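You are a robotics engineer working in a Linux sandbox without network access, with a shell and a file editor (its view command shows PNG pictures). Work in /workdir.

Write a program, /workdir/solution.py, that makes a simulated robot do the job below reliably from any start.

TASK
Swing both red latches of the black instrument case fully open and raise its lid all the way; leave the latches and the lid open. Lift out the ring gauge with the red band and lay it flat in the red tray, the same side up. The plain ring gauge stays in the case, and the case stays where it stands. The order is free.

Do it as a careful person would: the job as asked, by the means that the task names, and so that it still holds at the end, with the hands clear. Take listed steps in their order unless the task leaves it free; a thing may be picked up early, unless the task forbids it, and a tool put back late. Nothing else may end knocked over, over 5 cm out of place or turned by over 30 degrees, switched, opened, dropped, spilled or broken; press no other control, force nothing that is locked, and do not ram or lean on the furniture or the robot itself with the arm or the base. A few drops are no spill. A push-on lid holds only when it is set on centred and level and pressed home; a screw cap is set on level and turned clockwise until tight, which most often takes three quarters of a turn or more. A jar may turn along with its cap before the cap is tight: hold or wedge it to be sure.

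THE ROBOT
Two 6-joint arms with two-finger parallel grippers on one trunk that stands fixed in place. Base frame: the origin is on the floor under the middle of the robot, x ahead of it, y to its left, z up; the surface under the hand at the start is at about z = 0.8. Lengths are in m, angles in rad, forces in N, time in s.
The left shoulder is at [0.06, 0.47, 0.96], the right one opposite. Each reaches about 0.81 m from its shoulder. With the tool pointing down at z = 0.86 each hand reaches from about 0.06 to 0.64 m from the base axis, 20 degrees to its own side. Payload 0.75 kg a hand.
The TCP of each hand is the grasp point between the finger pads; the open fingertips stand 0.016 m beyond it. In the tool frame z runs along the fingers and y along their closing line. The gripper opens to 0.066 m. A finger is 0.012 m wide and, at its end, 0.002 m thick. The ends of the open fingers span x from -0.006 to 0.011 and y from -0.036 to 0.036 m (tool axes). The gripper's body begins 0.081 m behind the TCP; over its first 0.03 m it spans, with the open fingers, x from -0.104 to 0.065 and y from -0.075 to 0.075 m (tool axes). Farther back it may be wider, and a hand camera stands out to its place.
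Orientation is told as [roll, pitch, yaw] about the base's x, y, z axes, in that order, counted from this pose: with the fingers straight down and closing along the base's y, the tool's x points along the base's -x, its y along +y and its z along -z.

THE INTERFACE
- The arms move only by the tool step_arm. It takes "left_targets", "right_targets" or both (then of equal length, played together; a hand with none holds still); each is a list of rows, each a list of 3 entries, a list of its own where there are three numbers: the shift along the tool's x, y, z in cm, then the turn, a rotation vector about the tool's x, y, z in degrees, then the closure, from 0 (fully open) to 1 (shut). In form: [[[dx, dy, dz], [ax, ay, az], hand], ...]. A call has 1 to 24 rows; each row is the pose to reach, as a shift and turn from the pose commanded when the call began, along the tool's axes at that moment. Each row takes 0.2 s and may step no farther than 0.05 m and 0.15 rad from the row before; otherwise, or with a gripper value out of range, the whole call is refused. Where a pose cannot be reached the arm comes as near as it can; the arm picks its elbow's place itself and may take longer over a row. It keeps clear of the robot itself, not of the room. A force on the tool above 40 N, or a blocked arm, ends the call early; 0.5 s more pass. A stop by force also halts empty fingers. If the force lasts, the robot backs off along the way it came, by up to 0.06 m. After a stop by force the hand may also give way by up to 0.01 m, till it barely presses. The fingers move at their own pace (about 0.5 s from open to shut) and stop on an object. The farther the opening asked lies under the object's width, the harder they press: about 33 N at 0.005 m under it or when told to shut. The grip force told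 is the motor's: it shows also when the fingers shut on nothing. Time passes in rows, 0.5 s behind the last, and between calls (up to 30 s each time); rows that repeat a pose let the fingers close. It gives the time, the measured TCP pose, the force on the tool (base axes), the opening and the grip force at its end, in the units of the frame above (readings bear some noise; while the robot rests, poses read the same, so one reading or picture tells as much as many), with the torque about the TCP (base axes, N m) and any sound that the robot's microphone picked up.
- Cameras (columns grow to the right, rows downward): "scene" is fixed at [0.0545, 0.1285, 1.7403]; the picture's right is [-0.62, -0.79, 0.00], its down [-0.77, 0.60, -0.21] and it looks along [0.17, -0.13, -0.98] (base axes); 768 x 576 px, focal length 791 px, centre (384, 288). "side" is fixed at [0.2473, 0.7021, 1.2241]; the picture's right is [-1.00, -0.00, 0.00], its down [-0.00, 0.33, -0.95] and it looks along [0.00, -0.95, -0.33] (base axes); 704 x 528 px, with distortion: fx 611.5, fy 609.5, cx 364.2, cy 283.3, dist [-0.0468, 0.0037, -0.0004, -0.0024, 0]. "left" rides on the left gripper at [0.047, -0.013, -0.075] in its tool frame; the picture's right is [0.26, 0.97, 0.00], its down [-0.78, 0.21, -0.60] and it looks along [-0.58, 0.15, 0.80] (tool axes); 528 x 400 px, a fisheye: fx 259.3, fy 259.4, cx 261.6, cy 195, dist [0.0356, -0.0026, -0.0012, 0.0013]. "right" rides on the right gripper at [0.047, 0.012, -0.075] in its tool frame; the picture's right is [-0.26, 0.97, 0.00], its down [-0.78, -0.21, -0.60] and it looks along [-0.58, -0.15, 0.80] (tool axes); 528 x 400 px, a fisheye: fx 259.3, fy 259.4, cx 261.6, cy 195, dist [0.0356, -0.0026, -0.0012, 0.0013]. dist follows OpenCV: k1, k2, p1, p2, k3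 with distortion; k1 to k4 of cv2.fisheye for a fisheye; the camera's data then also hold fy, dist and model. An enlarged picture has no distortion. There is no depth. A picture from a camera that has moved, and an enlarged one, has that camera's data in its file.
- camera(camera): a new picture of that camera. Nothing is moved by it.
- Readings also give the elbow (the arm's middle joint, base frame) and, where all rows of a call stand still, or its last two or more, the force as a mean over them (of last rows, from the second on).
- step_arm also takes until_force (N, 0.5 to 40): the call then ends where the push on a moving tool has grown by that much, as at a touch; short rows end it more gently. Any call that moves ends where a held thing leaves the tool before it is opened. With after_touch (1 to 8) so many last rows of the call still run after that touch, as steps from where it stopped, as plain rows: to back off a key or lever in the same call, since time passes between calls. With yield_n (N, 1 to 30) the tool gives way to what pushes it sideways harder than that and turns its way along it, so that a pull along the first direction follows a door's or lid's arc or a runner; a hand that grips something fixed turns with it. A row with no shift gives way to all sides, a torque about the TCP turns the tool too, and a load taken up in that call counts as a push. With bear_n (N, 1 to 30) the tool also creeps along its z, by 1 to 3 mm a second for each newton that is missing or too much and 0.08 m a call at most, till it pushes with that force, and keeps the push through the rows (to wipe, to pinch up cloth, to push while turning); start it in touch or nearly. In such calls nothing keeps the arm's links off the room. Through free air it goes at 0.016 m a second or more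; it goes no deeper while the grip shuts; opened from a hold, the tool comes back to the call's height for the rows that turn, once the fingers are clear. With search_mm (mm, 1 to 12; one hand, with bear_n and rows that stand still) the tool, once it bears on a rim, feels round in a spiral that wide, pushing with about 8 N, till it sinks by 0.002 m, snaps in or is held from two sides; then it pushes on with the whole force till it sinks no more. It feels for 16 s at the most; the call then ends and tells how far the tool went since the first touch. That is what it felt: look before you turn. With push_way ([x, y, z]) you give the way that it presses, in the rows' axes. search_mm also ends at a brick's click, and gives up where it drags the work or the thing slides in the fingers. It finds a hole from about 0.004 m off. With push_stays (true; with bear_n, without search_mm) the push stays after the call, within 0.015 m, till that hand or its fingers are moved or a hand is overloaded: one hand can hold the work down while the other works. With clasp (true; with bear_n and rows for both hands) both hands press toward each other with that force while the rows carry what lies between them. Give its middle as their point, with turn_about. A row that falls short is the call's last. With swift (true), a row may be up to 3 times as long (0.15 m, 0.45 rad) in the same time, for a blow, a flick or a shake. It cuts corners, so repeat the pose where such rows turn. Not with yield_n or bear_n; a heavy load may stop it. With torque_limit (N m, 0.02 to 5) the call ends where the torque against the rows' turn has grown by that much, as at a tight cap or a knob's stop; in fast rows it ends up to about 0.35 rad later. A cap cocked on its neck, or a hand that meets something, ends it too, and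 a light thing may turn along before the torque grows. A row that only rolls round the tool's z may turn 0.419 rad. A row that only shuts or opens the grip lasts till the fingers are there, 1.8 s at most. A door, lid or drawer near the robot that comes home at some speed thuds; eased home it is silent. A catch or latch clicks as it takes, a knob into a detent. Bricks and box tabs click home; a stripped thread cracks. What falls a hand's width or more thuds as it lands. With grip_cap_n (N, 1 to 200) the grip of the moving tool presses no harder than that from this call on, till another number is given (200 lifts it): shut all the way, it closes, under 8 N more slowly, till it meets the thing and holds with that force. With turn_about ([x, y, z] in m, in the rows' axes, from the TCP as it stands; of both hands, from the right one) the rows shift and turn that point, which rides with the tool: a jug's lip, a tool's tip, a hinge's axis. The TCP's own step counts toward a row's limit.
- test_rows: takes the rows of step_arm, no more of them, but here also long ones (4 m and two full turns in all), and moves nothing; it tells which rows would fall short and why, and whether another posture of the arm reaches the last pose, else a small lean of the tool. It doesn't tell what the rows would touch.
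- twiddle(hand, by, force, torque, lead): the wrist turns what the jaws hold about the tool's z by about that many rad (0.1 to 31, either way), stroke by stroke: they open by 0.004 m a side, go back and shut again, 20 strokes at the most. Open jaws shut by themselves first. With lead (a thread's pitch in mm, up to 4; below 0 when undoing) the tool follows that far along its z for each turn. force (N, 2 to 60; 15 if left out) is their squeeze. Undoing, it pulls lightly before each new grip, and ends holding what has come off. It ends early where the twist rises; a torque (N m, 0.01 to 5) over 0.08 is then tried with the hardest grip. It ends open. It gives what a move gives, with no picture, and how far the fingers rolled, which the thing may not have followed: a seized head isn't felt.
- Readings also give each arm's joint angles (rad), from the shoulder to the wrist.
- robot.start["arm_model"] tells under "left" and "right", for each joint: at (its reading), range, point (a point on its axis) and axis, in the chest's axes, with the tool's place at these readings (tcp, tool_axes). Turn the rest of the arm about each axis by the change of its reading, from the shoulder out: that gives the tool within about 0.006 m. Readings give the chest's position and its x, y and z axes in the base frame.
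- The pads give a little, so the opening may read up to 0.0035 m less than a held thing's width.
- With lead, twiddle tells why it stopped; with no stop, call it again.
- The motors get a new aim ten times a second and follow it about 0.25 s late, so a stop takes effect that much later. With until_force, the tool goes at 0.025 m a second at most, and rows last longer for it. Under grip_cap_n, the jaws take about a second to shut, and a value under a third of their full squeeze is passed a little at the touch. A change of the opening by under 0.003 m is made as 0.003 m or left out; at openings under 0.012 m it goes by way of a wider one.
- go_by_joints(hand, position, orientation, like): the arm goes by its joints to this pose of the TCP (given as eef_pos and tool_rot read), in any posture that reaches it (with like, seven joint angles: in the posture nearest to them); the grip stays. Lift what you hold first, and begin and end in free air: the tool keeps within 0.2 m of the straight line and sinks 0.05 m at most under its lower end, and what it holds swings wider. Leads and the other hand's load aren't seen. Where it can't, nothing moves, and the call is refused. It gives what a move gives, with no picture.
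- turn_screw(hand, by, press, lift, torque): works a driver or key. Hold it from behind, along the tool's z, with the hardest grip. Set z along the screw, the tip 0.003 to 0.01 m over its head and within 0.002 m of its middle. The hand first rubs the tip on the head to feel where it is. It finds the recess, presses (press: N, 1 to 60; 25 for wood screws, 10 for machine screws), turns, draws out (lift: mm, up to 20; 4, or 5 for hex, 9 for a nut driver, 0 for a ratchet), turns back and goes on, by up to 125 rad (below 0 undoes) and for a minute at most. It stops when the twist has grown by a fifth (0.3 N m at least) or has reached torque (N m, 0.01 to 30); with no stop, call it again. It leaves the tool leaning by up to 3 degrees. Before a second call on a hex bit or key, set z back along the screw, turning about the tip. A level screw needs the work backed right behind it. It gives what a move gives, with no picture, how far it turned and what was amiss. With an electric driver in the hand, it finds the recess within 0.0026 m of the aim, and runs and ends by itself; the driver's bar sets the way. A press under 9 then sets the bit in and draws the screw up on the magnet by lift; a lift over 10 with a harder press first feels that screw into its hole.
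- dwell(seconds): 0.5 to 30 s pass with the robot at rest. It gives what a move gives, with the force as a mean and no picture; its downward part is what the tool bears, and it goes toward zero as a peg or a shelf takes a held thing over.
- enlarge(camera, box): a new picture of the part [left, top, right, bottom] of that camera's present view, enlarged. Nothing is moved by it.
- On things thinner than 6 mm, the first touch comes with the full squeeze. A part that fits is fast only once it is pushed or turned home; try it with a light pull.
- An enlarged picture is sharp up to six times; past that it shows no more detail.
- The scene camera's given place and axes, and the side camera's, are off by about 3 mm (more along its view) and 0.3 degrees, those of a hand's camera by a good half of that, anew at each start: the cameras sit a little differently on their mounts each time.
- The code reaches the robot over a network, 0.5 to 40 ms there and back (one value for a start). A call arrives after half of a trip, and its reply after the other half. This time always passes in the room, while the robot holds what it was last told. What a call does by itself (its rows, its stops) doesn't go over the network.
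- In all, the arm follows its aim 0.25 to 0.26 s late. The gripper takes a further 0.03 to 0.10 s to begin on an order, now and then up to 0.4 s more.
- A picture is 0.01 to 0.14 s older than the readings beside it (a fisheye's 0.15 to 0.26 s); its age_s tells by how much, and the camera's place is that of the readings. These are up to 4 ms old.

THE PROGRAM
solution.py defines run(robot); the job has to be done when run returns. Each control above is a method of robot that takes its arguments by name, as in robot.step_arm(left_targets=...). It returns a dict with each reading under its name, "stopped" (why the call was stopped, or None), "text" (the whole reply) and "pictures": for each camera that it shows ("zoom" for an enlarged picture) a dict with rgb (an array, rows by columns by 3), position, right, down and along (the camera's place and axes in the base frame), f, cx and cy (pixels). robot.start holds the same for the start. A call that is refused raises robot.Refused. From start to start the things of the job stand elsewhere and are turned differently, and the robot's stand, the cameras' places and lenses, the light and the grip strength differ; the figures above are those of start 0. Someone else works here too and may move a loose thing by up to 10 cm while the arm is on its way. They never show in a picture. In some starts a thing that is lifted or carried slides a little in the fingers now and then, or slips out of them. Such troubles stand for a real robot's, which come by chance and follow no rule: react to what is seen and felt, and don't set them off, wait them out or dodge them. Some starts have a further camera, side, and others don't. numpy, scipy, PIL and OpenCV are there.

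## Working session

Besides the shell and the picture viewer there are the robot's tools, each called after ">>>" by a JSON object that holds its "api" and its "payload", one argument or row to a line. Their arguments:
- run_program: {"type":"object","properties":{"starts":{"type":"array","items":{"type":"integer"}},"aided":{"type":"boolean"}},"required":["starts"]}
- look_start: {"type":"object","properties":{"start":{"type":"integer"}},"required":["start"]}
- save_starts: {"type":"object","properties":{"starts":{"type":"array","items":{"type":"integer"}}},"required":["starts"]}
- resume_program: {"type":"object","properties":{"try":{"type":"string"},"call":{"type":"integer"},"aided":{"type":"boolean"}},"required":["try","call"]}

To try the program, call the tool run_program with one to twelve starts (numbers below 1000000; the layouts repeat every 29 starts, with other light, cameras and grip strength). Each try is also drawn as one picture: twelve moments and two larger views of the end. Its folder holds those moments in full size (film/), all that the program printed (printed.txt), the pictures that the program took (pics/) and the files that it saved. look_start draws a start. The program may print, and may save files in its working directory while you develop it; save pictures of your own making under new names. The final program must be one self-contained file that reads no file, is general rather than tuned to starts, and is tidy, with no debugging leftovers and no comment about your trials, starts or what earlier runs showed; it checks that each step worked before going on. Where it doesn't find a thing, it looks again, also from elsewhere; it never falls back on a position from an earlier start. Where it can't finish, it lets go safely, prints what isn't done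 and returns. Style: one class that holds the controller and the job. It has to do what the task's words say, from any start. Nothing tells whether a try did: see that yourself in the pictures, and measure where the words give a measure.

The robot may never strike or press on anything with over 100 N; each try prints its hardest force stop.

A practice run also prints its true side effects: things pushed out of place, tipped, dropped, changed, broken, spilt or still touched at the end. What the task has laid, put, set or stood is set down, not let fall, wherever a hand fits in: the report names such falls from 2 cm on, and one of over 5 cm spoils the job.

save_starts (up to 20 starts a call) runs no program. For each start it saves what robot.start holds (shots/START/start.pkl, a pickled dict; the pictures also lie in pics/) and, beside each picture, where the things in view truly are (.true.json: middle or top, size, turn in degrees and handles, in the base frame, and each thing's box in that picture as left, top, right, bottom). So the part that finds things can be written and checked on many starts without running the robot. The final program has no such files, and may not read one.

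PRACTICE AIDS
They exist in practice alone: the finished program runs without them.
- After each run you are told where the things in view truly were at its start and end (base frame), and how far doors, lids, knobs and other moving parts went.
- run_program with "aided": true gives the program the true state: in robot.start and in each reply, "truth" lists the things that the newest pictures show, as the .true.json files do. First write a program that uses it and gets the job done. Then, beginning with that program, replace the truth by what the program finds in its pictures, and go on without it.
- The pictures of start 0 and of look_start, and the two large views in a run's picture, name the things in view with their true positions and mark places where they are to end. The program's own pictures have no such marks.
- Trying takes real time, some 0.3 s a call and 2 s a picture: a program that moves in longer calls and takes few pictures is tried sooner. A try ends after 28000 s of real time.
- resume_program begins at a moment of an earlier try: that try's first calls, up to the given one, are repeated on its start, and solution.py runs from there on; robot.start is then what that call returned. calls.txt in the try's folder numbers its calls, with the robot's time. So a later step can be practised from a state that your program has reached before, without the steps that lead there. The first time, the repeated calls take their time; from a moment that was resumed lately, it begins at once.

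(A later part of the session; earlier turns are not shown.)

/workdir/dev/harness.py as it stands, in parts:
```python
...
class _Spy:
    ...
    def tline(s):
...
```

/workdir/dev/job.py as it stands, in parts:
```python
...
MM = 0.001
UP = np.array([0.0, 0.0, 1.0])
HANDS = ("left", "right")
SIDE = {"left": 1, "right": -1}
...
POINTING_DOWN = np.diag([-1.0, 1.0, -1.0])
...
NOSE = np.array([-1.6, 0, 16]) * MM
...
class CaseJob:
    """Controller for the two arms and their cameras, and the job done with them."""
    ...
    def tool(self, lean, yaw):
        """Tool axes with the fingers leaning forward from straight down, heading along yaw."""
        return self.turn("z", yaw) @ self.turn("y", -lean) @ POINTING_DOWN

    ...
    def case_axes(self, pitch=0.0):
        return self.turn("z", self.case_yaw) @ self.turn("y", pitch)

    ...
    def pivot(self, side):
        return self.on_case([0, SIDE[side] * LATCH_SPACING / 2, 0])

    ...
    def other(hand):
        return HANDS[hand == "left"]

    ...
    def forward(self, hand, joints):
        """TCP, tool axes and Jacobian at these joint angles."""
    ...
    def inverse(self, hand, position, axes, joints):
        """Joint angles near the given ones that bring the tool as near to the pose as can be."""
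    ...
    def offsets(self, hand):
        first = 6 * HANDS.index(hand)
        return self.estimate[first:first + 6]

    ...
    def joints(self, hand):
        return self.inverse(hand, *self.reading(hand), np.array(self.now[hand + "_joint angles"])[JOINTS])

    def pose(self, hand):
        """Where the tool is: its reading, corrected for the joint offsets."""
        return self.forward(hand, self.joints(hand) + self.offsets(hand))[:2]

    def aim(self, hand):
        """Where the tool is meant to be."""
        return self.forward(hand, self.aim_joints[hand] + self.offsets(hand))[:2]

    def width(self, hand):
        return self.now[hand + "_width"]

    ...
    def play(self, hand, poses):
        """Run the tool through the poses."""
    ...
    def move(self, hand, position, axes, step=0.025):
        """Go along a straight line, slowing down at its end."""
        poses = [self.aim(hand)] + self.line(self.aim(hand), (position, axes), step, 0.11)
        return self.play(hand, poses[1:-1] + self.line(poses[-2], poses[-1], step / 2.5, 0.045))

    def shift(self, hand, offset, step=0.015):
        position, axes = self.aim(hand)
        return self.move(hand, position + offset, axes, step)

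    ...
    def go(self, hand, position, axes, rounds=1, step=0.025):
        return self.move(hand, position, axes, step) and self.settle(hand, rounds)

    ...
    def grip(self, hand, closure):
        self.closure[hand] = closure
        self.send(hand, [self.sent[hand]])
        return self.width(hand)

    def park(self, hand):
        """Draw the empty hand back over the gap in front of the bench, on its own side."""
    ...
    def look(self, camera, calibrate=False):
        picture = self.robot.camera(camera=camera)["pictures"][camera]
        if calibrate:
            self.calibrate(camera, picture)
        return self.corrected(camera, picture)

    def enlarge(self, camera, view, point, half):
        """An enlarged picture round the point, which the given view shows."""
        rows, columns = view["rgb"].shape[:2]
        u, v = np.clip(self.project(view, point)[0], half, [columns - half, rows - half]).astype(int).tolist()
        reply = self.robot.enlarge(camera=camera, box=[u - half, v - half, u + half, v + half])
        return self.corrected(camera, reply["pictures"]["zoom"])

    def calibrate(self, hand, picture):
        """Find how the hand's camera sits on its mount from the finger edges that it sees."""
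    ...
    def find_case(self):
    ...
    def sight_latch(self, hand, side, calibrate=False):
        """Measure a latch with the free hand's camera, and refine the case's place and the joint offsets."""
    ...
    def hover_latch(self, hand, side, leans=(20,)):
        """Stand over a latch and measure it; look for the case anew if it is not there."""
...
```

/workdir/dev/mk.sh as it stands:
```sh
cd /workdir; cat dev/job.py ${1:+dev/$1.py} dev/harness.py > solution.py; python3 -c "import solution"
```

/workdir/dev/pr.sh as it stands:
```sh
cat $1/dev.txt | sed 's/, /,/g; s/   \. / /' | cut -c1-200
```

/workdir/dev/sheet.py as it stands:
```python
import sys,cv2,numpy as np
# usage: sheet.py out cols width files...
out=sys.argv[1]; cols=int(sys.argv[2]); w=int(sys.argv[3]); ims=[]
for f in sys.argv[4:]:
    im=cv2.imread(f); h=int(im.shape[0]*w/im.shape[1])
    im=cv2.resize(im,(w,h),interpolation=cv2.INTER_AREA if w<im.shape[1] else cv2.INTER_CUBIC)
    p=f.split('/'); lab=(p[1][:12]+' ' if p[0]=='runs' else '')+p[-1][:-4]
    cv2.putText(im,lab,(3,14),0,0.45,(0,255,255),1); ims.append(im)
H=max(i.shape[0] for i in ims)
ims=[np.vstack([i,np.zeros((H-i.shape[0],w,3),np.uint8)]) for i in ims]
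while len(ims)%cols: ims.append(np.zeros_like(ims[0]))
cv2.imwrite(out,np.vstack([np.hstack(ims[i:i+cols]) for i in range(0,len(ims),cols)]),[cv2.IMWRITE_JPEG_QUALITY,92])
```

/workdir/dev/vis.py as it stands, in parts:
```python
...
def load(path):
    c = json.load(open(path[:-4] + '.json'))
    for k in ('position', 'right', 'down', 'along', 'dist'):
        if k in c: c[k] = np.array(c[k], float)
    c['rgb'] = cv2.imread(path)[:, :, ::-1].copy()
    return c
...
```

```bash
cd /workdir; sh dev/pr.sh runs/018_start0 | cut -c1-260; grep TRIAL runs/018_start0/dev.txt; ls runs/018_start0/pics | tail -30
```

```text
1  l 10 [217,421,1103] e [2.9,-1.5,-2.8] w 0.0659 L0(0,0,0) R0(0,0,0) lid-0.0
2  r 14 [218,-425,1102] e [1.8,5.2,-1.6] w 0.0659 L0(0,0,0) R0(0,0,0) lid-0.0
3 find_case -> None ([293.6,109.7,819.0],0.175) | L0(0,0,0) R0(0,0,0) lid-0.0
4  r 23 [266,18,896] e [0.5,-0.6,-1.7] w 0.0659 L0(0,0,0) R0(0,0,0) lid-0.0
5  r 2 [267,18,895] e [-0.4,-0.2,-0.5] w 0.0659 L0(0,0,0) R0(0,0,0) lid-0.0
7 fit_latch right -> ([303.6,22.2,828.2],[-3.6,1.4,3.4])  | L0(0,0,0) R0(0,0,0) lid-0.0
7 sight_latch right right -> True ([299.9,24.5,819.3],[-0.3,0.5,-0.2,1.8,-1.0,3.2],0.000) | L0(0,0,0) R0(0,0,0) lid-0.0
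8  r 10 [284,24,899] e [-0.2,-0.1,1.0] w 0.0659 L0(0,0,0) R0(0,0,0) lid-0.0
9  r 2 [284,24,900] e [-0.3,0.2,0.6] w 0.0659 L0(0,0,0) R0(0,0,0) lid-0.0
11 fit_latch right -> ([300.9,16.8,812.8],[-2.5,0.7,-0.3])  | L0(0,0,0) R0(0,0,0) lid-0.0
11 sight_latch right right -> True ([298.4,22.8,818.7],[-0.9,-0.2,-0.2,3.8,-1.4,1.8],0.000) | L0(0,0,0) R0(0,0,0) lid-0.0
12  r 2 [283,28,907] e [-0.4,-0.3,-0.0] w 0.026 L0(0,0,0) R0(0,0,0) lid-0.0
13  r 18 [263,-15,890] e [16.4,-25.8,-11.1] w 0.026 L0(0,0,0) R0(0,0,0) lid-0.0
14  r 2 [264,-26,885] e [14.6,-14.7,-5.4] w 0.026 L0(0,0,0) R0(0,0,0) lid-0.0
15  r 7 [285,-12,859] e [10.1,-15.9,-20.1] w 0.026 L0(0,0,0) R0(0,0,0) lid-0.0
16  r 2 [279,-24,844] e [16.6,-3.3,-4.9] w 0.026 L0(0,0,0) R0(0,0,0) lid-0.0
18 fit_latch right -> ([302.2,22.3,820.1],[-5.1,-1.4,-26.1])  | L0(0,0,0) R0(0,0,0) lid-0.0
18 oblique ([302.2,22.3,820.1],[-5.1,-1.4,-26.1]) [298.4,22.8,818.7]
19  r 6 [284,-25,836] e [22.1,-0.6,0.6] w 0.026 L0(0,0,0) R0(0,0,0) lid-0.0
20  r 2 [286,-24,838] e [20.5,-1.9,-0.9] w 0.026 L0(0,0,0) R0(0,0,0) lid-0.0
21  r 2 [286,-24,838] e [20.5,-1.7,-0.7] w 0.026 L0(0,0,0) R0(0,0,0) lid-0.0
22  r 2 [286,-24,837] e [20.6,-1.6,-0.4] w 0.026 L0(0,0,0) R0(0,0,0) lid-0.0
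25  r 6 [295,-24,838] e [20.8,-2.9,-1.6] w 0.026 L0(0,0,0) R0(0,0,0) lid-0.0
26  r 13 [284,-1,839] e [29.2,-9.7,-1.6] w 0.026 L0(0,0,0) R0(0,0,0) lid-0.0
29  r 2 [283,-2,838] e [28.7,-8.3,-0.8] w 0.026 L0(0,0,0) R0(0,0,0) lid-0.0
30  r 2 [283,-2,839] e [28.1,-8.6,-1.6] w 0.026 L0(0,0,0) R0(0,0,0) lid-0.0
31  r 2 [282,-2,840] e [28.7,-8.4,-2.1] w 0.026 L0(0,0,0) R0(0,0,0) lid-0.0
32  r 2 [282,-2,840] e [27.7,-8.7,-1.1] w 0.026 L0(0,0,0) R0(0,0,0) lid-0.0
33  r 2 [282,-3,840] e [27.1,-7.8,-1.0] w 0.026 L0(0,0,0) R0(0,0,0) lid-0.0
34  r 2 [282,-3,842] e [26.0,-7.4,-2.4] w 0.026 L0(0,0,0) R0(0,0,0) lid-0.0
35  r 2 [281,-4,843] e [26.5,-6.8,-3.0] w 0.026 L0(0,0,0) R0(0,0,0) lid-0.0
36  r 2 [281,-4,842] e [25.6,-6.7,-2.1] w 0.026 L0(0,0,0) R0(0,0,0) lid-0.0
37  r 2 [281,-4,843] e [24.7,-6.6,-2.7] w 0.026 L0(0,0,0) R0(0,0,0) lid-0.0
38  r 2 [280,-4,843] e [24.8,-6.6,-3.1] w 0.026 L0(0,0,0) R0(0,0,0) lid-0.0
39  r 2 [280,-4,843] e [24.3,-6.7,-2.6] w 0.026 L0(0,0,0) R0(0,0,0) lid-0.0
40  r 2 [280,-4,843] e [23.7,-6.7,-2.4] w 0.026 L0(0,0,0) R0(0,0,0) lid-0.0
42 TRIAL (3.8,43.2,7.4) (13.1,44.1,8.4) (2.0,19.7,8.6) 0.0(2.3,21.1,9.2) 0.0(2.8,20.7,11.5) 0.0(1.9,21.0,13.4) 0.0(2.6,20.6,13.7) 0.0(2.8,21.5,15.0) 0.0(3.4,21.8,17.7) 0.0(2.4,22.3,19.6) 0.0(2.7,22.3,
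43  r 5 [293,-30,856] e [10.6,-5.8,-10.8] w 0.026 L0(0,0,0) R0(0,0,0) lid-0.0
44  r 6 [277,-25,897] e [6.8,-10.6,-11.9] w 0.026 L0(0,0,0) R0(0,0,0) lid-0.0
45  r 7 [262,-10,991] e [-18.4,-25.9,-21.1] w 0.026 L0(0,0,0) R0(0,0,0) lid-0.0
46  r 18 [247,-387,1152] e [-26.8,-33.0,-52.1] w 0.0659 L0(0,0,0) R0(0,0,0) lid-0.0
47  l 16 [271,209,894] e [-1.9,-2.7,-0.3] w 0.0659 L0(0,0,0) R0(0,0,0) lid-0.0
48  l 2 [269,206,894] e [-0.1,0.1,0.4] w 0.0659 L0(0,0,0) R0(0,0,0) lid-0.0
50 fit_latch left -> ([290.3,209.2,816.4],[-1.1,-3.7,1.0])  | L0(0,0,0) R0(0,0,0) lid-0.0
50 sight_latch left left -> True ([296.0,207.9,819.3],[0.4,0.7,-0.4,-2.0,1.1,0.3],0.000) | L0(0,0,0) R0(0,0,0) lid-0.0
51  l 11 [281,206,901] e [-1.3,1.4,-0.5] w 0.0659 L0(0,0,0) R0(0,0,0) lid-0.0
52  l 2 [280,207,901] e [-0.8,0.5,-0.4] w 0.0659 L0(0,0,0) R0(0,0,0) lid-0.0
54 fit_latch left -> ([292.6,208.3,817.5],[627.4,-1273.1,-3.8])  | L0(0,0,0) R0(0,0,0) lid-0.0
54 sight_latch left left -> True ([296.9,207.5,818.8],[-0.1,0.5,-0.3,-2.0,0.5,-0.2],0.000) | L0(0,0,0) R0(0,0,0) lid-0.0
55  l 2 [283,209,902] e [0.0,-0.8,-0.9] w 0.026 L0(0,0,0) R0(0,0,0) lid-0.0
56  l 17 [257,255,883] e [-2.0,1.2,-1.7] w 0.026 L0(0,0,0) R0(0,0,0) lid-0.0
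57  l 2 [254,256,884] e [0.4,0.1,-2.5] w 0.026 L0(0,0,0) R0(0,0,0) lid-0.0
58  l 6 [266,238,843] e [1.4,2.0,-1.2] w 0.026 L0(0,0,0) R0(0,0,0) lid-0.0
59  l 2 [268,240,843] e [-0.1,0.5,-1.0] w 0.026 L0(0,0,0) R0(0,0,0) lid-0.0
61 fit_latch left -> None  | L0(0,0,0) R0(0,0,0) lid-0.0
61 oblique None [296.9,207.5,818.8]
62  l 4 [276,237,839] e [0.6,-0.5,0.3] w 0.026 L0(0,0,0) R0(0,0,0) lid-0.0
65  l 3 [282,237,839] e [1.7,-0.5,0.5] w 0.026 L0(0,0,0) R0(0,0,0) lid-0.0
66  l 6 [284,224,838] e [0.7,-1.6,1.3] w 0.0258 L0(2,-6,0) R0(4,-6,0) lid-0.0
69  l 2 [282,222,838] e [1.2,-0.2,0.7] w 0.026 L0(3,-7,0) R0(4,-7,0) lid-0.0
70  l 2 [282,223,837] e [0.5,-0.5,0.5] w 0.026 L0(3,-7,0) R0(4,-7,0) lid-0.0
71  l 2 [282,222,837] e [0.4,-0.1,0.3] w 0.026 L0(3,-7,0) R0(4,-7,0) lid-0.0
72  l 2 [282,222,837] e [0.1,0.2,-1.0] w 0.026 L0(3,-7,0) R0(4,-7,0) lid-0.0
73  l 2 [281,222,836] e [-0.3,0.5,-0.8] w 0.026 L0(3,-7,0) R0(4,-7,0) lid-0.0
74  l 2 [281,222,834] e [-0.4,0.0,-0.4] w 0.026 L0(3,-7,0) R0(4,-7,0) lid-0.0
75  l 2 [281,222,832] e [-0.7,-0.1,0.6] w 0.026 L0(3,-7,0) R0(4,-7,0) lid-0.0
76  l 2 [281,223,832] e [-1.1,-0.9,-0.4] w 0.026 L0(3,-7,0) R0(4,-7,0) lid-0.0
77  l 2 [280,222,831] e [-0.8,-0.2,-0.4] w 0.026 L0(3,-7,0) R0(4,-7,0) lid-0.0
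78  l 2 [281,222,831] e [-1.5,-0.3,-1.3] w 0.026 L0(3,-7,0) R0(4,-7,0) lid-0.0
79  l 2 [279,222,828] e [-0.0,-0.0,0.2] w 0.026 L0(3,-7,0) R0(4,-7,0) lid-0.0
80  l 2 [279,221,827] e [-0.6,0.6,0.1] w 0.026 L0(3,-7,0) R0(4,-7,0) lid-0.0
82 TRIAL (-3.6,20.4,12.7) (2.7,20.4,12.5) (3.8,7.6,11.6) 0.0(2.9,6.2,12.2) 0.0(3.2,7.3,11.3) 0.0(2.9,7.6,10.5) 0.0(2.8,7.9,10.8) 0.0(2.9,8.0,9.6) 0.0(2.6,8.9,8.2) 0.0(2.6,9.5,6.3) 0.0(2.8,10.7,6.4) 0.
83  l 5 [282,240,835] e [-3.1,7.0,-2.4] w 0.026 L0(3,-7,0) R0(4,-7,0) lid-0.0
84  l 6 [260,241,874] e [-1.6,6.3,-1.8] w 0.026 L0(3,-7,0) R0(4,-7,0) lid-0.0
85  l 8 [197,231,966] e [0.5,5.5,1.0] w 0.026 L0(3,-7,0) R0(4,-7,0) lid-0.0
86  l 16 [233,459,1098] e [-4.8,-9.0,6.3] w 0.0659 L0(3,-7,0) R0(4,-7,0) lid-0.0
42 TRIAL (3.8,43.2,7.4) (13.1,44.1,8.4) (2.0,19.7,8.6) 0.0(2.3,21.1,9.2) 0.0(2.8,20.7,11.5) 0.0(1.9,21.0,13.4) 0.0(2.6,20.6,13.7) 0.0(2.8,21.5,15.0) 0.0(3.4,21.8,17.7) 0.0(2.4,22.3,19.6) 0.0(2.7,22.3,20.0) 0.0(2.9,22.4,21.9) 0.0(2.0,22.4,23.1) 0.0(1.7,22.2,22.7) 0.0(1.5,22.2,22.5) L0(0,0,0) R0(0,0,0) lid-0.0
82 TRIAL (-3.6,20.4,12.7) (2.7,20.4,12.5) (3.8,7.6,11.6) 0.0(2.9,6.2,12.2) 0.0(3.2,7.3,11.3) 0.0(2.9,7.6,10.5) 0.0(2.8,7.9,10.8) 0.0(2.9,8.0,9.6) 0.0(2.6,8.9,8.2) 0.0(2.6,9.5,6.3) 0.0(2.8,10.7,6.4) 0.0(2.3,10.1,5.6) 0.0(2.9,10.3,5.8) 0.0(1.4,10.2,3.4) 0.0(1.9,9.7,2.8) L0(3,-7,0) R0(4,-7,0) lid-0.0
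033_zoom.json
033_zoom.png
048_right.json
048_right.png
049_zoom.json
049_zoom.png
058_left.json
058_left.png
059_zoom.json
059_zoom.png
063_left.json
063_left.png
064_zoom.json
064_zoom.png
071_left.json
071_left.png
072_zoom.json
072_zoom.png
074_left.json
074_left.png
076_zoom.json
076_zoom.png
079_left.json
079_left.png
080_zoom.json
080_zoom.png
095_left.json
095_left.png
096_zoom.json
096_zoom.png
```

```bash
cd /workdir; P=runs/018_start0/pics; python3 dev/sheet.py /tmp/s.png 4 420 $P/071_left.png $P/074_left.png $P/079_left.png $P/095_left.png $P/072_zoom.png $P/076_zoom.png $P/080_zoom.png $P/096_zoom.png; python3 - <<'E'
import pickle,numpy as np
L=pickle.load(open('runs/018_start0/log.pkl','rb'))
for e in L:
    if e['n'] in (12,13,14,15,22,26,40,46,56,62,70,80):
        h='left' if 'left_targets' in e['kw'] else 'right'
        print(e['n'],h,e['r'][h+'_joint angles'],[k for k in e['r'] if not k.startswith(('left','right'))])
E
```

```text
12 right [1.15, 0.733, 0.0, 0.969, -0.028, 1.456, 1.079] ['stopped', 'time', 'chest position', 'chest axes']
13 right [1.176, 0.267, 0.0, 2.066, -1.112, 0.049, 1.15] ['stopped', 'time', 'chest position', 'chest axes']
14 right [1.164, 0.258, 0.0, 2.098, -1.48, 0.044, 1.532] ['stopped', 'time', 'chest position', 'chest axes']
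15 right [1.148, 0.374, 0.0, 2.046, -2.728, 0.131, 2.772] ['stopped', 'time', 'chest position', 'chest axes']
22 right [1.136, 0.403, 0.0, 2.061, -2.681, 0.119, 2.733] ['stopped', 'time', 'chest position', 'chest axes']
26 right [1.159, 0.443, 0.0, 1.99, -2.642, 0.106, 2.693] ['stopped', 'time', 'chest position', 'chest axes']
40 right [1.309, 0.508, 0.0, 2.087, -2.398, 0.644, 2.224] ['stopped', 'time', 'chest position', 'chest axes']
46 right [0.398, -0.342, 0.0, 1.63, -0.026, 2.073, 0.084] ['stopped', 'time', 'chest position', 'chest axes']
56 left [0.422, -0.147, 0.0, 2.826, 2.039, 0.689, -2.632] ['stopped', 'time', 'chest position', 'chest axes']
62 left [0.464, 0.159, 0.0, 2.745, 2.276, 0.792, -2.913] ['stopped', 'time', 'chest position', 'chest axes']
70 left [0.548, 0.211, 0.0, 2.737, 2.484, 0.841, -2.998] ['stopped', 'time', 'chest position', 'chest axes']
80 left [0.731, 0.571, 0.0, 2.808, 2.979, 1.494, -2.993] ['stopped', 'time', 'chest position', 'chest axes']
```

View /tmp/s.png

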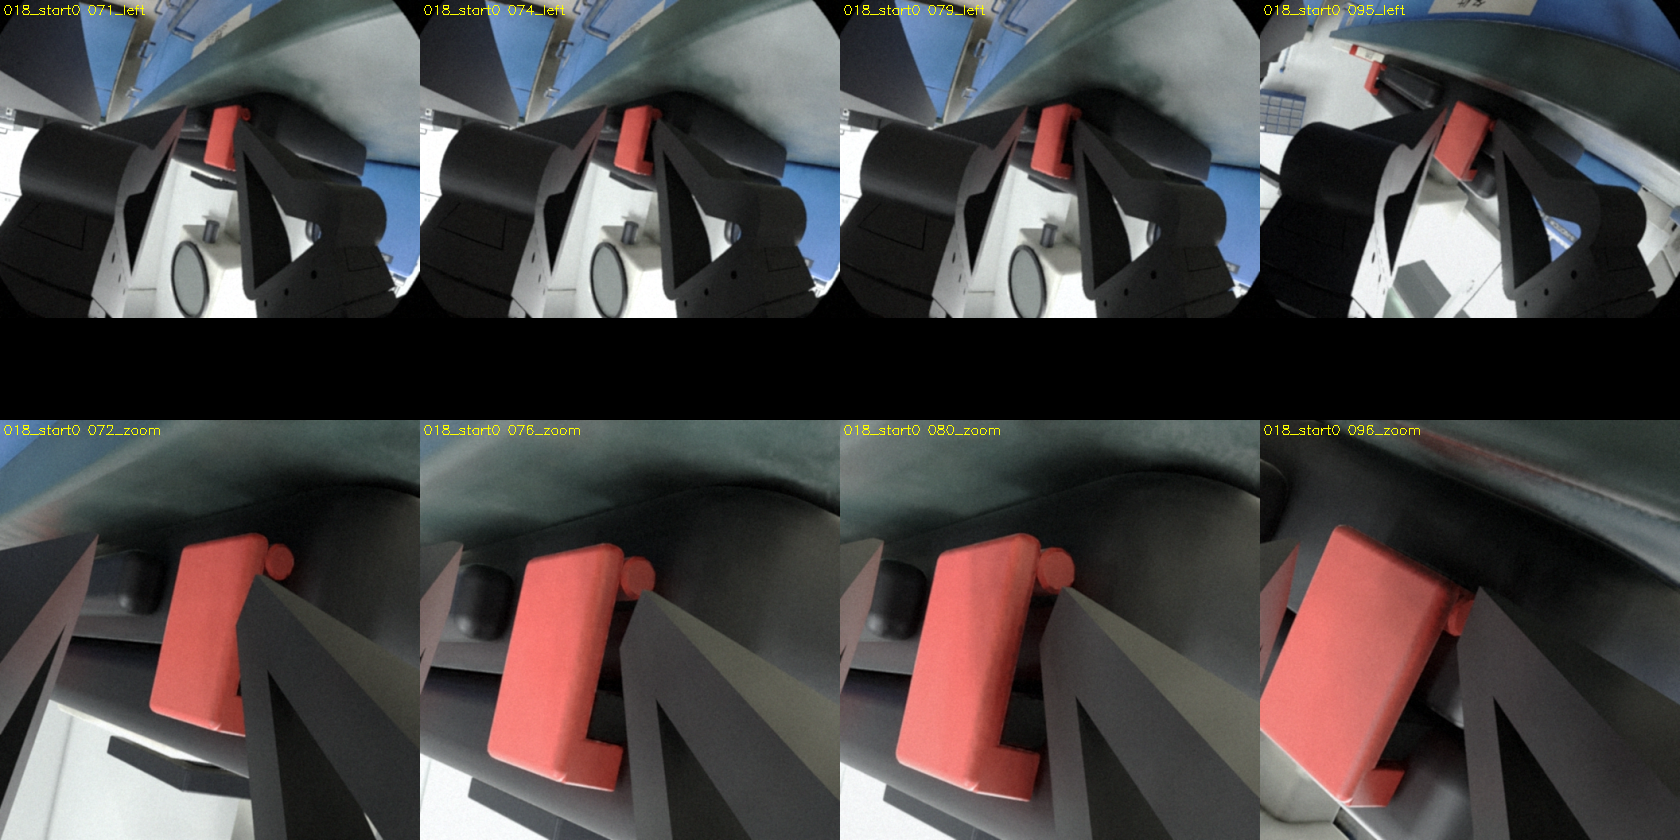

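```bash
cd /workdir; python3 - <<'E'
import cv2,numpy as np
P='runs/018_start0/pics/'
ims=[]
for f in ('076_zoom','080_zoom'):
    im=cv2.imread(P+f+'.png'); print(im.shape)
    im=cv2.GaussianBlur(im,(0,0),1.2)
    im=(np.clip(im/110.,0,1)**0.6*255).astype(np.uint8); h=im.shape[0]
    im=cv2.resize(im[h//6:h,h//6:h][::-1,::-1],(750,750)); ims.append(im)
cv2.imwrite('/tmp/s.png',np.hstack(ims))
E
```

```text
(528, 528, 3)
(528, 528, 3)
```

View /tmp/s.png

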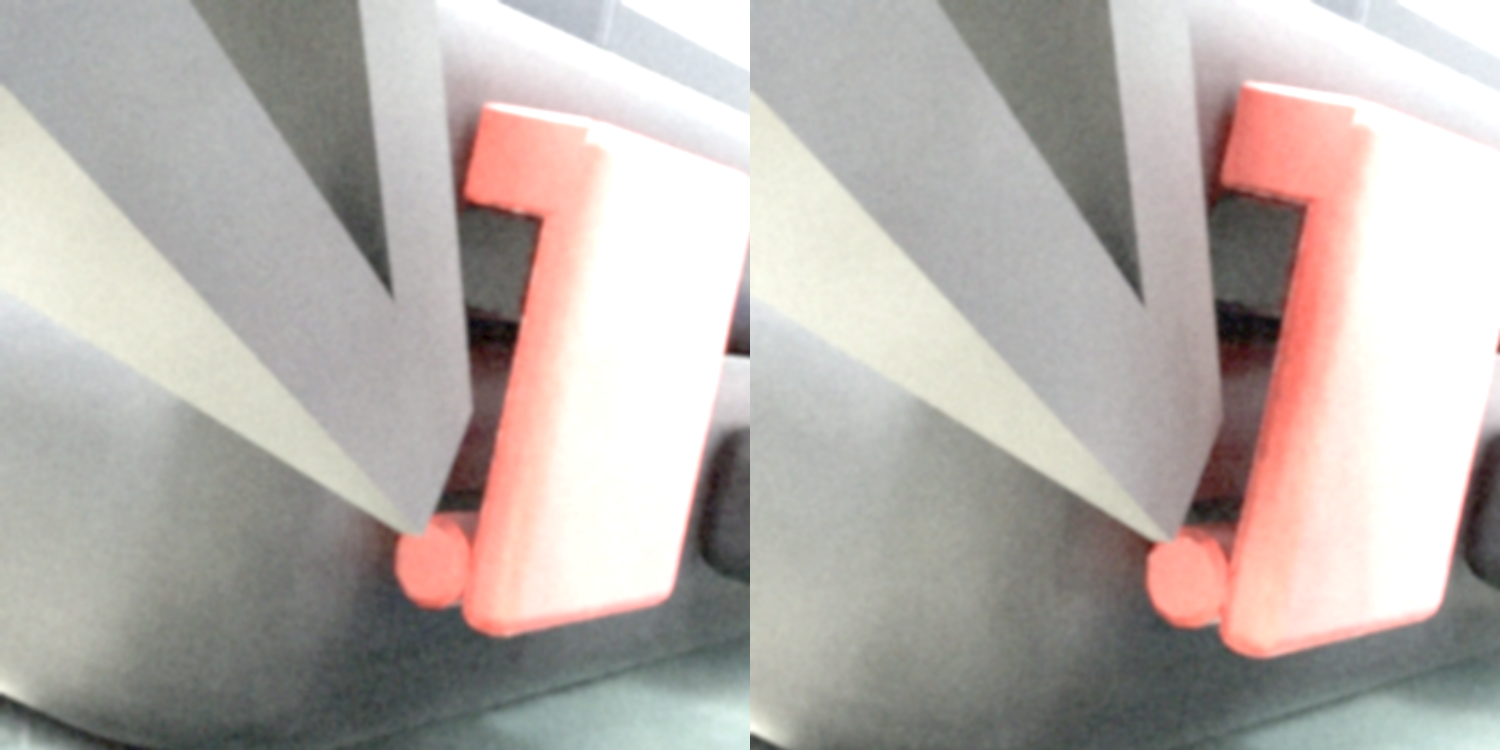

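```bash
cd /workdir; P=runs/018_start0/pics; ls $P | grep png | head -20 | tr '\n' ' '; python3 dev/sheet.py /tmp/s.png 3 450 $P/064_zoom.png $P/020_zoom.png $P/059_zoom.png 2>/dev/null || echo fail; cat runs/018_start0/calls.txt | sed -n '58,66p' | cut -c1-150
```

```text
000_left.png 000_right.png 000_scene.png 000_side.png 004_scene.png 008_right.png 009_zoom.png 012_right.png 013_zoom.png 021_right.png 022_zoom.png 028_right.png 029_zoom.png 032_right.png 033_zoom.png 048_right.png 049_zoom.png 058_left.png 059_zoom.png 063_left.png fail
58 70.8 s step_arm
59 71.8 s step_arm
60 71.8 s camera
61 71.8 s enlarge
62 73.2 s step_arm
63 73.2 s camera
64 73.2 s enlarge
65 74.4 s step_arm
66 76.1 s step_arm
```

```bash
cd /workdir; P=runs/018_start0/pics; python3 dev/sheet.py /tmp/s.png 3 450 $P/064_zoom.png $P/022_zoom.png $P/059_zoom.png
```

```text
(no output)
```

View /tmp/s.png

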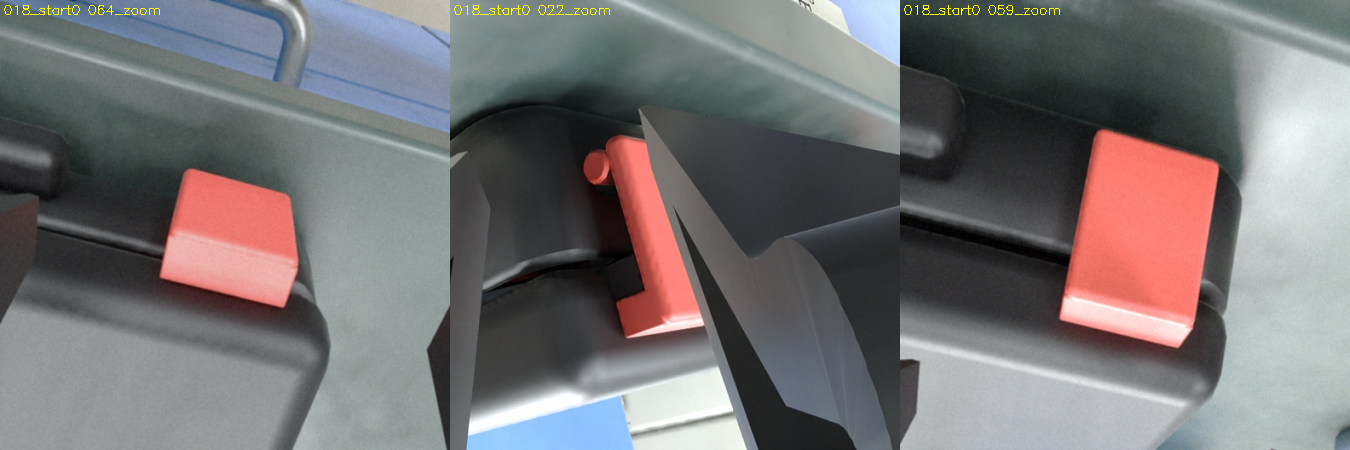

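```bash
cd /workdir; cat > dev/e11.py <<'E'


def _reposture(self, hand, position, axes, wrist):
    q = self.joints(hand); q[3:] = 0, wrist, 0
    best = None
    for j4 in (0, -1, 1):
        q0 = q.copy(); q0[3], q0[5] = j4, -j4
        for _ in range(4): q0 = self.inverse(hand, position, axes, q0)
        p, a, _ = self.forward(hand, q0)
        cost = np.linalg.norm(p - position) * 1000 + abs(q0[3]) + (q0[4] * wrist < 0) * 10
        if best is None or cost < best[0]: best = cost, q0
    q = best[1] - self.offsets(hand)
    p, a, _ = self.forward(hand, q)
    self.now = self.robot.go_by_joints(hand=hand, position=p.tolist(), orientation=Rotation.from_matrix(a @ POINTING_DOWN).as_euler('xyz').tolist(), like=np.insert(q, 2, 0).tolist())
    self.sent[hand] = p, a
    self.aim_joints[hand] = q
    self.robot.say('reposture', q.round(2), self.now[hand + '_joint angles'], self.now['stopped'], self.now['text'][:200])


def _trial(self, hand, side, lean=55, heading=70, zn=14, depth=7, x=1.0, steps=10, step=4, pics=True):
    say = self.robot.say
    s = SIDE[side]; other = self.other(hand)
    now = lambda: self.robot.T[side + ' case latch']['now']
    axes = self.tool(lean, self.case_yaw - s * heading)
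    nose = lambda: NOSE + [0, s * self.width(hand) / 2, 0]
    def at(x, y, z): return self.pivot(side) + self.case_axes() @ (np.array([x, s * y, z]) * MM) - axes @ nose()
    def where():
        p, a = self.pose(hand); n = self.case_axes().T @ (p + a @ nose() - self.pivot(side)) * 1000
        return f'({n[0]:.1f},{s*n[1]:.1f},{n[2]:.1f})'
    def pic():
        if pics:
            p, a = self.pose(hand)
            v = self.look(hand); self.enlarge(hand, v, p + a @ nose(), 70)
            v = self.look(other); self.enlarge(other, v, self.pivot(side) + [0, 0, 0.015], 45)
    self.shift(hand, 0.08 * UP)
    _reposture(self, hand, at(-5, 50, 130), axes, -0.5)
    self.go(hand, at(2, 50, 50), axes)
    self.sight_latch(hand, side)
    if pics:
        oa = self.tool(35, s * 60)
        self.go(other, self.pivot(side) + [-0.05, -s * 0.07, 0.06], oa, 0)
    self.go(hand, at(4, 36, zn), axes, 2, 0.015)
    self.sight_latch(hand, side)
    self.grip(hand, 0.55)
    self.go(hand, at(x - 1, 22, zn), axes, 3, 0.01); out = [where()]; pic()
    for y in (16, 12, 14 - depth):
        self.move(hand, at(x, y, zn), axes, 0.005); out.append(where() + self.robot.tline())
    pic()
    centre = at(x + 2, 14 - depth, zn) + axes @ nose() + axes @ [0.009, 0, 0]
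    p0, a0 = self.aim(hand)
    for k in range(steps):
        T = Rotation.from_rotvec(axes[:, 2] * s * np.radians(step * (k + 1))).as_matrix()
        if not self.play(hand, [(centre + T @ (p0 - centre), T @ a0)]): out.append('STOP'); break
        out.append(f'{now()}{where()}')
        if now() > 9: break
    pic()
    say('TRIAL', *out, self.robot.tline(), self.now[hand + '_joint angles'])
    self.shift(hand, self.case_axes() @ [0, s * 0.025, 0.005])
    self.shift(hand, np.array([-0.0, 0, 0.1]))
    _reposture(self, hand, self.pivot(side) + [-0.03, s * 0.05, 0.16], self.tool(10, 0), 1.5)
    return now()


def _run(self):
    for hand in HANDS:
        self.calibrate(hand, self.robot.start["pictures"][hand])
    self.find_case()
    for side in ("left", "right"):
        hand = side
        self.hover_latch(hand, side, (45, 0))
        _trial(self, hand, side)
        self.park(hand); self.park(self.other(hand))
CaseJob.run = _run
E
sh dev/mk.sh e11
```

```text
(no output)
```

>>> {"api": "run_program", "payload": {
  "starts": [0],
  "aided": true
}}

```text
start 0: the program ran to its end; ended at 127 s after 115 calls; force stops 0; side effects: extenso case lid was not taken as far as it goes; picture: runs/019_start0/film.png
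truly, at the start (base frame, m): left case latch middle [0.291, 0.204, 0.836], turned to 0.0 degrees (shut 0.0, open 80.0); right case latch middle [0.291, 0.02, 0.836], turned to 0.0 degrees (shut 0.0, open 80.0); instrument case lid middle [0.39, 0.112, 0.85], turned to -0.0 degrees (shut 0.0, open 100.0); scrap tray middle [0.379, -0.199, 0.812], turned -120.0 degrees; thread ring gauge middle [0.39, 0.162, 0.814], turned -88.0 degrees; instrument case middle [0.383, 0.112, 0.818], turned -90.0 degrees; projector lamp switch middle [0.485, -0.2, 0.86], turned to -0.0 degrees (shut 0.0, open 70.0); notching machine clamp lever middle [0.64, 0.285, 1.023], turned to 0.0 degrees (shut 0.0, open 70.0); plain impact blank middle [0.35, 0.405, 0.809], turned -86.0 degrees; plain impact blank middle [0.39, 0.405, 0.809], turned -87.0 degrees; plain impact blank middle [0.43, 0.405, 0.809], turned -88.0 degrees; projector focus dial middle [0.485, -0.28, 0.86], turned to -0.0 degrees (shut 0.0, open 200.0); notching ram middle [0.693, 0.23, 1.163], slid to 0.0 (shut 0.0, open 0.12); steel specimen tray middle [0.39, 0.45, 0.808], turned -90.0 degrees; notched impact bar middle [0.35, 0.495, 0.809], turned -89.0 degrees; notched impact bar middle [0.39, 0.495, 0.809], turned -92.0 degrees
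truly, at the end (base frame, m): left case latch middle [0.283, 0.203, 0.831], turned to 31.4 degrees (shut 0.0, open 80.0); right case latch middle [0.292, 0.019, 0.836], turned to 0.0 degrees (shut 0.0, open 80.0); instrument case lid middle [0.39, 0.112, 0.85], turned to -0.0 degrees (shut 0.0, open 100.0); scrap tray middle [0.379, -0.199, 0.812], turned -120.0 degrees; plain impact blank middle [0.35, 0.405, 0.809], turned -86.0 degrees; plain impact blank middle [0.39, 0.405, 0.809], turned -87.0 degrees; steel specimen tray middle [0.39, 0.45, 0.808], turned -90.0 degrees; plain impact blank middle [0.43, 0.405, 0.809], turned -88.0 degrees; test order middle [0.41, -0.5, 0.8], its own corners [[0.298, -0.437, 0.801], [0.313, -0.585, 0.8], [0.522, -0.563, 0.8], [0.507, -0.415, 0.8]], 100% lying open; projector focus dial middle [0.485, -0.28, 0.86], turned to -0.0 degrees (shut 0.0, open 200.0); thread ring gauge middle [0.391, 0.162, 0.814], turned -88.0 degrees; projector lamp switch middle [0.485, -0.2, 0.86], turned to -0.0 degrees (shut 0.0, open 70.0); notching machine clamp lever middle [0.64, 0.285, 1.023], turned to 0.0 degrees (shut 0.0, open 70.0); projector stage wheel middle [0.59, -0.519, 0.871], turned to 0.0 degrees (shut -360.0, open 360.0); instrument case middle [0.384, 0.112, 0.818], turned -90.0 degrees
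truly, parts that move: left case latch turns from 0 (shut) to 80 (open) degrees: 0 at the start, 0 to 31.4 on the way, 31.4 at the end; right case latch turns from 0 (shut) to 80 (open) degrees: 0 at the start, 0 to 0 on the way, 0 at the end; instrument case lid turns from 0 (shut) to 100 (open) degrees: -0 at the start, -0 to -0 on the way, -0 at the end; projector lamp switch turns from 0 (shut) to 70 (open) degrees: -0 at the start, -0 to -0 on the way, -0 at the end; notching machine clamp lever turns from 0 (shut) to 70 (open) degrees: 0 at the start, 0 to 0 on the way, 0 at the end; projector focus dial turns from 0 (shut) to 200 (open) degrees: -0 at the start, -0 to -0 on the way, -0 at the end; notching ram slides from 0 (shut) to 120 (open) mm: 0 at the start, 0 to 0 on the way, 0 at the end; cooling bath temperature dial turns from 0 (shut) to 120 (open) degrees: -0 at the start, -0 to -0 on the way, -0 at the end
```

```bash
cd /workdir; grep -v '   \. ' runs/019_start0/dev.txt | sed 's/, /,/g' | cut -c1-520; grep -c . runs/019_start0/dev.txt; sh dev/pr.sh runs/019_start0 | awk '$1>=28 && $1<=58' | grep -v TRIAL;  ls runs/019_start0/pics | grep zoom.png | tr '\n' ' '
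```

```text
3 find_case -> None ([293.6,109.7,819.0],0.178) | L0(0,0,0) R0(0,0,0) lid-0.0
7 fit_latch left -> ([289.9,209.0,816.5],[-1.1,-3.4,1.2])  | L0(0,0,0) R0(0,0,0) lid-0.0
7 sight_latch left left -> True ([294.2,206.1,819.2],[0.6,0.8,-0.4,-1.9,0.9,0.2],0.000) | L0(0,0,0) R0(0,0,0) lid-0.0
11 fit_latch left -> ([292.0,206.2,817.3],[431.2,-1154.9,-38.4])  | L0(0,0,0) R0(0,0,0) lid-0.0
11 sight_latch left left -> True ([294.8,205.8,818.6],[0.3,0.5,-0.3,-1.9,0.5,-0.2],0.000) | L0(0,0,0) R0(0,0,0) lid-0.0
13 reposture [ 0.4  -0.5   2.72 -1.73 -0.66  1.27] [0.405,-0.482,0.0,2.714,-1.733,-0.653,1.267] None time: 19.9
left_eef_pos: [0.2553,0.2563,0.9561]
left_tool_rot: [-0.048,-0.97,-1.157]
left_force: [11.4,-7.7,-2.2]
left_moment: [0.11,-0.14,0.32]
left_width: 0.0659
left_grip_force: 0.1
left_jo
17 fit_latch left -> ([297.1,208.1,819.7],[0.6,-0.4,1.7])  | L0(0,0,0) R0(0,0,0) lid-0.0
17 sight_latch left left -> True ([292.1,207.5,819.5],[0.6,0.1,0.2,-2.0,0.3,-0.1],0.000) | L0(0,0,0) R0(0,0,0) lid-0.0
24 fit_latch left -> ([291.6,207.6,819.0],[-0.0,-0.3,1.7])  | L0(0,0,0) R0(0,0,0) lid-0.0
24 sight_latch left left -> True ([290.7,206.8,819.0],[0.8,0.1,0.2,-2.0,0.3,-0.1],0.000) | L0(0,0,0) R0(0,0,0) lid-0.0
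54 TRIAL (0.8,23.1,13.0) (1.9,17.4,14.7)L0(0,0,0) R0(0,0,0) lid-0.0 (1.5,13.8,13.4)L0(0,0,0) R0(0,0,0) lid-0.0 (1.8,9.6,12.5)L0(1,-1,0) R0(1,-1,0) lid-0.0 0.0(0.7,7.3,13.7) 0.0(0.8,7.0,14.4) 0.0(1.2,7.3,13.9) 0.0(1.4,7.3,13.8) 0.0(1.0,6.8,14.1) 0.0(0.8,6.9,14.0) 0.0(0.5,6.7,13.9) 0.4(0.3,7.2,13.7) 2.8(-0.8,7.5,12.9) 31.4(-3.2,7.4,11.8) L31(0,-2,0) R0(1,-2,0) lid-0.0 [0.503,0.216,0.0,2.738,-0.759,-0.838,-0.536]
57 reposture [ 0.9  -0.25  2.12 -0.11  1.16  0.96] [0.894,-0.25,0.0,2.135,-0.119,1.155,0.96] None time: 59.1
left_eef_pos: [0.2581,0.2576,0.9754]
left_tool_rot: [-0.016,-0.15,0.026]
left_force: [-6.9,10.9,-6.7]
left_moment: [-0.2,-0.22,-0.12]
left_width: 0.03
left_grip_force: 0.0
left_join
64 fit_latch right -> ([304.4,20.7,828.8],[-3.3,1.6,3.9])  | L31(0,-2,0) R0(1,-2,0) lid-0.0
64 sight_latch right right -> True ([296.7,24.6,819.2],[0.1,0.6,-0.6,2.1,-0.6,3.1],0.000) | L31(0,-2,0) R0(1,-2,0) lid-0.0
68 fit_latch right -> ([296.8,17.7,813.7],[-2.5,0.5,-0.0])  | L31(0,-2,0) R0(1,-2,0) lid-0.0
68 sight_latch right right -> True ([296.4,23.9,819.0],[-0.6,0.2,-0.8,3.9,-1.1,1.7],0.000) | L31(0,-2,0) R0(1,-2,0) lid-0.0
70 reposture [ 1.12  0.07  2.16 -1.28 -0.09  1.1 ] [1.121,0.108,0.0,2.162,-1.241,-0.086,1.061] None time: 82.8
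left_eef_pos: [0.2198,0.4117,1.1033]
left_tool_rot: [-0.038,-0.204,-0.337]
left_force: [2.8,-1.3,-0.2]
left_moment: [0.04,0.01,0.07]
left_width: 0.0659
left_grip_force: 0.1
left_joi
74 fit_latch right -> ([297.0,23.4,817.4],[-1.4,0.1,-1.6])  | L31(0,-2,0) R0(1,-2,0) lid-0.0 ring[0.391,0.061,0.814]t0
74 sight_latch right right -> True ([296.9,24.5,818.4],[-0.6,0.2,-0.9,3.8,-1.3,1.7],0.000) | L31(0,-2,0) R0(1,-2,0) lid-0.0 ring[0.391,0.061,0.814]t0
79 fit_latch right -> ([295.9,25.2,816.7],[-0.9,0.3,-1.7])  | L31(0,-2,0) R0(1,-2,0) lid-0.0 ring[0.391,0.061,0.814]t0
79 sight_latch right right -> True ([295.8,25.3,817.5],[-0.5,0.1,-0.8,3.9,-1.4,1.7],0.000) | L31(0,-2,0) R0(1,-2,0) lid-0.0 ring[0.391,0.061,0.814]t0
109 TRIAL (-0.9,22.4,12.2) (0.8,15.5,14.0)L31(0,-2,0) R0(1,-2,0) lid-0.0 ring[0.391,0.061,0.814]t0 (1.8,12.5,13.1)L31(0,-2,0) R0(1,-2,0) lid-0.0 ring[0.391,0.061,0.814]t0 (1.3,8.1,12.8)L31(1,-1,0) R0(1,-1,0) lid-0.0 ring[0.391,0.061,0.814]t0 0.0(-0.1,7.4,12.8) 0.0(-0.2,7.9,11.3) 0.0(-0.1,8.0,11.6) 0.0(-0.1,9.0,11.0) 0.0(-0.3,9.0,11.3) 0.0(-0.2,9.4,11.3) 0.0(-0.1,8.9,10.9) 0.0(0.2,8.8,11.0) 0.0(-0.2,9.6,10.6) 0.0(-0.5,10.9,9.4) L31(1,-1,0) R0(1,-1,0) lid-0.0 ring[0.391,0.061,0.814]t0 [1.101,0.494,0.0,2.093,-0.363,-0
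112 reposture [ 1.21  0.43  1.27 -0.23  1.42  1.2 ] [1.213,0.431,0.0,1.285,-0.237,1.415,1.194] None time: 118.0
left_eef_pos: [0.2477,0.0914,0.8785]
left_tool_rot: [-0.037,-0.626,-0.998]
left_force: [-1.3,2.3,2.4]
left_moment: [0.02,0.02,0.03]
left_width: 0.0659
left_grip_force: 0.0
left_joi
121
28  l 2 [272,237,840] e [-0.2,-0.3,1.4] w 0.03 L0(0,0,0) R0(0,0,0) lid-0.0
29  l 2 [272,238,840] e [-0.8,-1.0,0.9] w 0.03 L0(0,0,0) R0(0,0,0) lid-0.0
34  l 4 [274,232,842] e [-0.8,-1.3,-0.7] w 0.03 L0(0,0,0) R0(0,0,0) lid-0.0
35  l 4 [273,229,840] e [-0.5,-1.7,0.6] w 0.03 L0(0,0,0) R0(0,0,0) lid-0.0
36  l 4 [274,224,839] e [-0.8,-2.5,1.5] w 0.0298 L0(1,-1,0) R0(1,-1,0) lid-0.0
41  l 2 [272,223,840] e [-0.2,-0.3,0.2] w 0.03 L0(1,-1,0) R0(1,-1,0) lid-0.0
42  l 2 [272,223,840] e [-0.9,-0.1,-0.6] w 0.03 L0(1,-1,0) R0(1,-1,0) lid-0.0
43  l 2 [273,224,838] e [-1.8,-0.4,-0.3] w 0.0302 L0(1,-1,0) R0(1,-1,0) lid-0.0
44  l 2 [273,224,837] e [-2.5,-0.3,-0.4] w 0.0302 L0(1,-1,0) R0(1,-1,0) lid-0.0
45  l 2 [273,225,837] e [-2.5,0.1,-1.0] w 0.0304 L0(1,-1,0) R0(1,-1,0) lid-0.0
46  l 2 [273,225,836] e [-2.9,0.1,-1.1] w 0.0302 L0(1,-1,0) R0(1,-1,0) lid-0.0
47  l 2 [273,226,835] e [-3.1,0.3,-1.2] w 0.0304 L0(0,-2,0) R0(1,-2,0) lid-0.0
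48  l 2 [273,227,834] e [-3.3,0.2,-1.6] w 0.0302 L0(0,-2,0) R0(1,-2,0) lid-0.0
49  l 2 [272,228,833] e [-2.8,-0.3,-1.1] w 0.0302 L3(0,-2,0) R0(1,-2,0) lid-0.0
50  l 2 [271,229,831] e [-1.1,-0.2,-0.4] w 0.03 L31(0,-2,0) R0(1,-2,0) lid-0.0
55  l 5 [268,254,835] e [1.4,-0.2,0.9] w 0.03 L31(0,-2,0) R0(1,-2,0) lid-0.0
56  l 10 [268,255,934] e [1.4,-1.3,2.1] w 0.03 L31(0,-2,0) R0(1,-2,0) lid-0.0
57 reposture [ 0.9  -0.25  2.12 -0.11  1.16  0.96] [0.894,-0.25,0.0,2.135,-0.119,1.155,0.96] None time: 59.1
58  l 9 [219,416,1098] e [0.5,3.7,1.8] w 0.0659 L31(0,-2,0) R0(1,-2,0) lid-0.0
008_zoom.png 013_zoom.png 020_zoom.png 028_zoom.png 036_zoom.png 038_zoom.png 044_zoom.png 046_zoom.png 060_zoom.png 062_zoom.png 076_zoom.png 080_zoom.png 088_zoom.png 094_zoom.png 102_zoom.png 104_zoom.png 109_zoom.png 111_zoom.png 125_zoom.png 127_zoom.png 
```

```bash
cd /workdir; P=runs/019_start0/pics; python3 - <<'E'
import cv2,numpy as np
P='runs/019_start0/pics/'
rows=[]
for fs in (('028','044','046','060','062'),('094','109','111','125','127')):
    ims=[]
    for f in fs:
        im=cv2.imread(P+f+'_zoom.png')
        im=(np.clip(im/200.,0,1)**0.6*255).astype(np.uint8)
        im=cv2.resize(im[::-1,::-1],(380,380)); cv2.putText(im,f,(5,20),0,.7,(0,255,255),2); ims.append(im)
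    rows.append(np.hstack(ims))
cv2.imwrite('/tmp/s.png',np.vstack(rows))
E
sh dev/pr.sh runs/019_start0 | awk '$1>=80 && $1<=106' | grep -v TRIAL | cut -c1-60; grep TRIAL runs/019_start0/dev.txt | tail -1 | rev | cut -c1-70 | rev
```

```text
80  r 2 [267,-13,841] e [-1.9,-0.5,-0.2] w 0.03 L31(0,-2,0) 
81  r 4 [277,-6,838] e [-0.2,0.8,1.9] w 0.03 L31(0,-2,0) R0(
82  r 2 [277,-4,839] e [0.3,-0.9,0.2] w 0.03 L31(0,-2,0) R0(
83  r 2 [278,-6,838] e [-0.4,0.5,1.8] w 0.03 L31(0,-2,0) R0(
84  r 2 [276,-5,838] e [0.9,0.4,1.7] w 0.03 L31(0,-2,0) R0(1
89  r 4 [278,1,839] e [0.2,-0.4,-0.1] w 0.03 L31(0,-2,0) R0(
90  r 4 [279,4,839] e [-0.9,0.5,0.9] w 0.03 L31(0,-2,0) R0(1
91  r 4 [279,9,838] e [-0.4,1.1,1.2] w 0.0298 L31(1,-1,0) R0
96  r 2 [277,9,837] e [0.5,0.5,1.0] w 0.03 L31(1,-1,0) R0(1,
97  r 2 [277,8,835] e [-0.0,1.0,2.3] w 0.03 L31(1,-1,0) R0(1
98  r 2 [277,7,835] e [-0.6,1.2,1.9] w 0.03 L31(1,-1,0) R0(1
99  r 2 [277,6,833] e [-1.1,2.1,2.3] w 0.0302 L31(1,-1,0) R0
100  r 2 [277,5,833] e [-1.4,2.2,1.6] w 0.0302 L31(1,-1,0) R
101  r 2 [277,4,832] e [-2.1,2.4,1.3] w 0.0302 L31(1,-1,0) R
102  r 2 [278,4,831] e [-2.8,2.0,1.4] w 0.0302 L31(1,-1,0) R
103  r 2 [279,3,830] e [-3.6,1.9,1.1] w 0.0302 L31(1,-1,0) R
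104  r 2 [279,2,829] e [-3.7,2.6,1.1] w 0.03 L31(1,-1,0) R0(
105  r 2 [279,0,827] e [-3.7,3.6,1.8] w 0.0302 L31(1,-1,0) Rbash: rev: command not found
bash: rev: command not found
```

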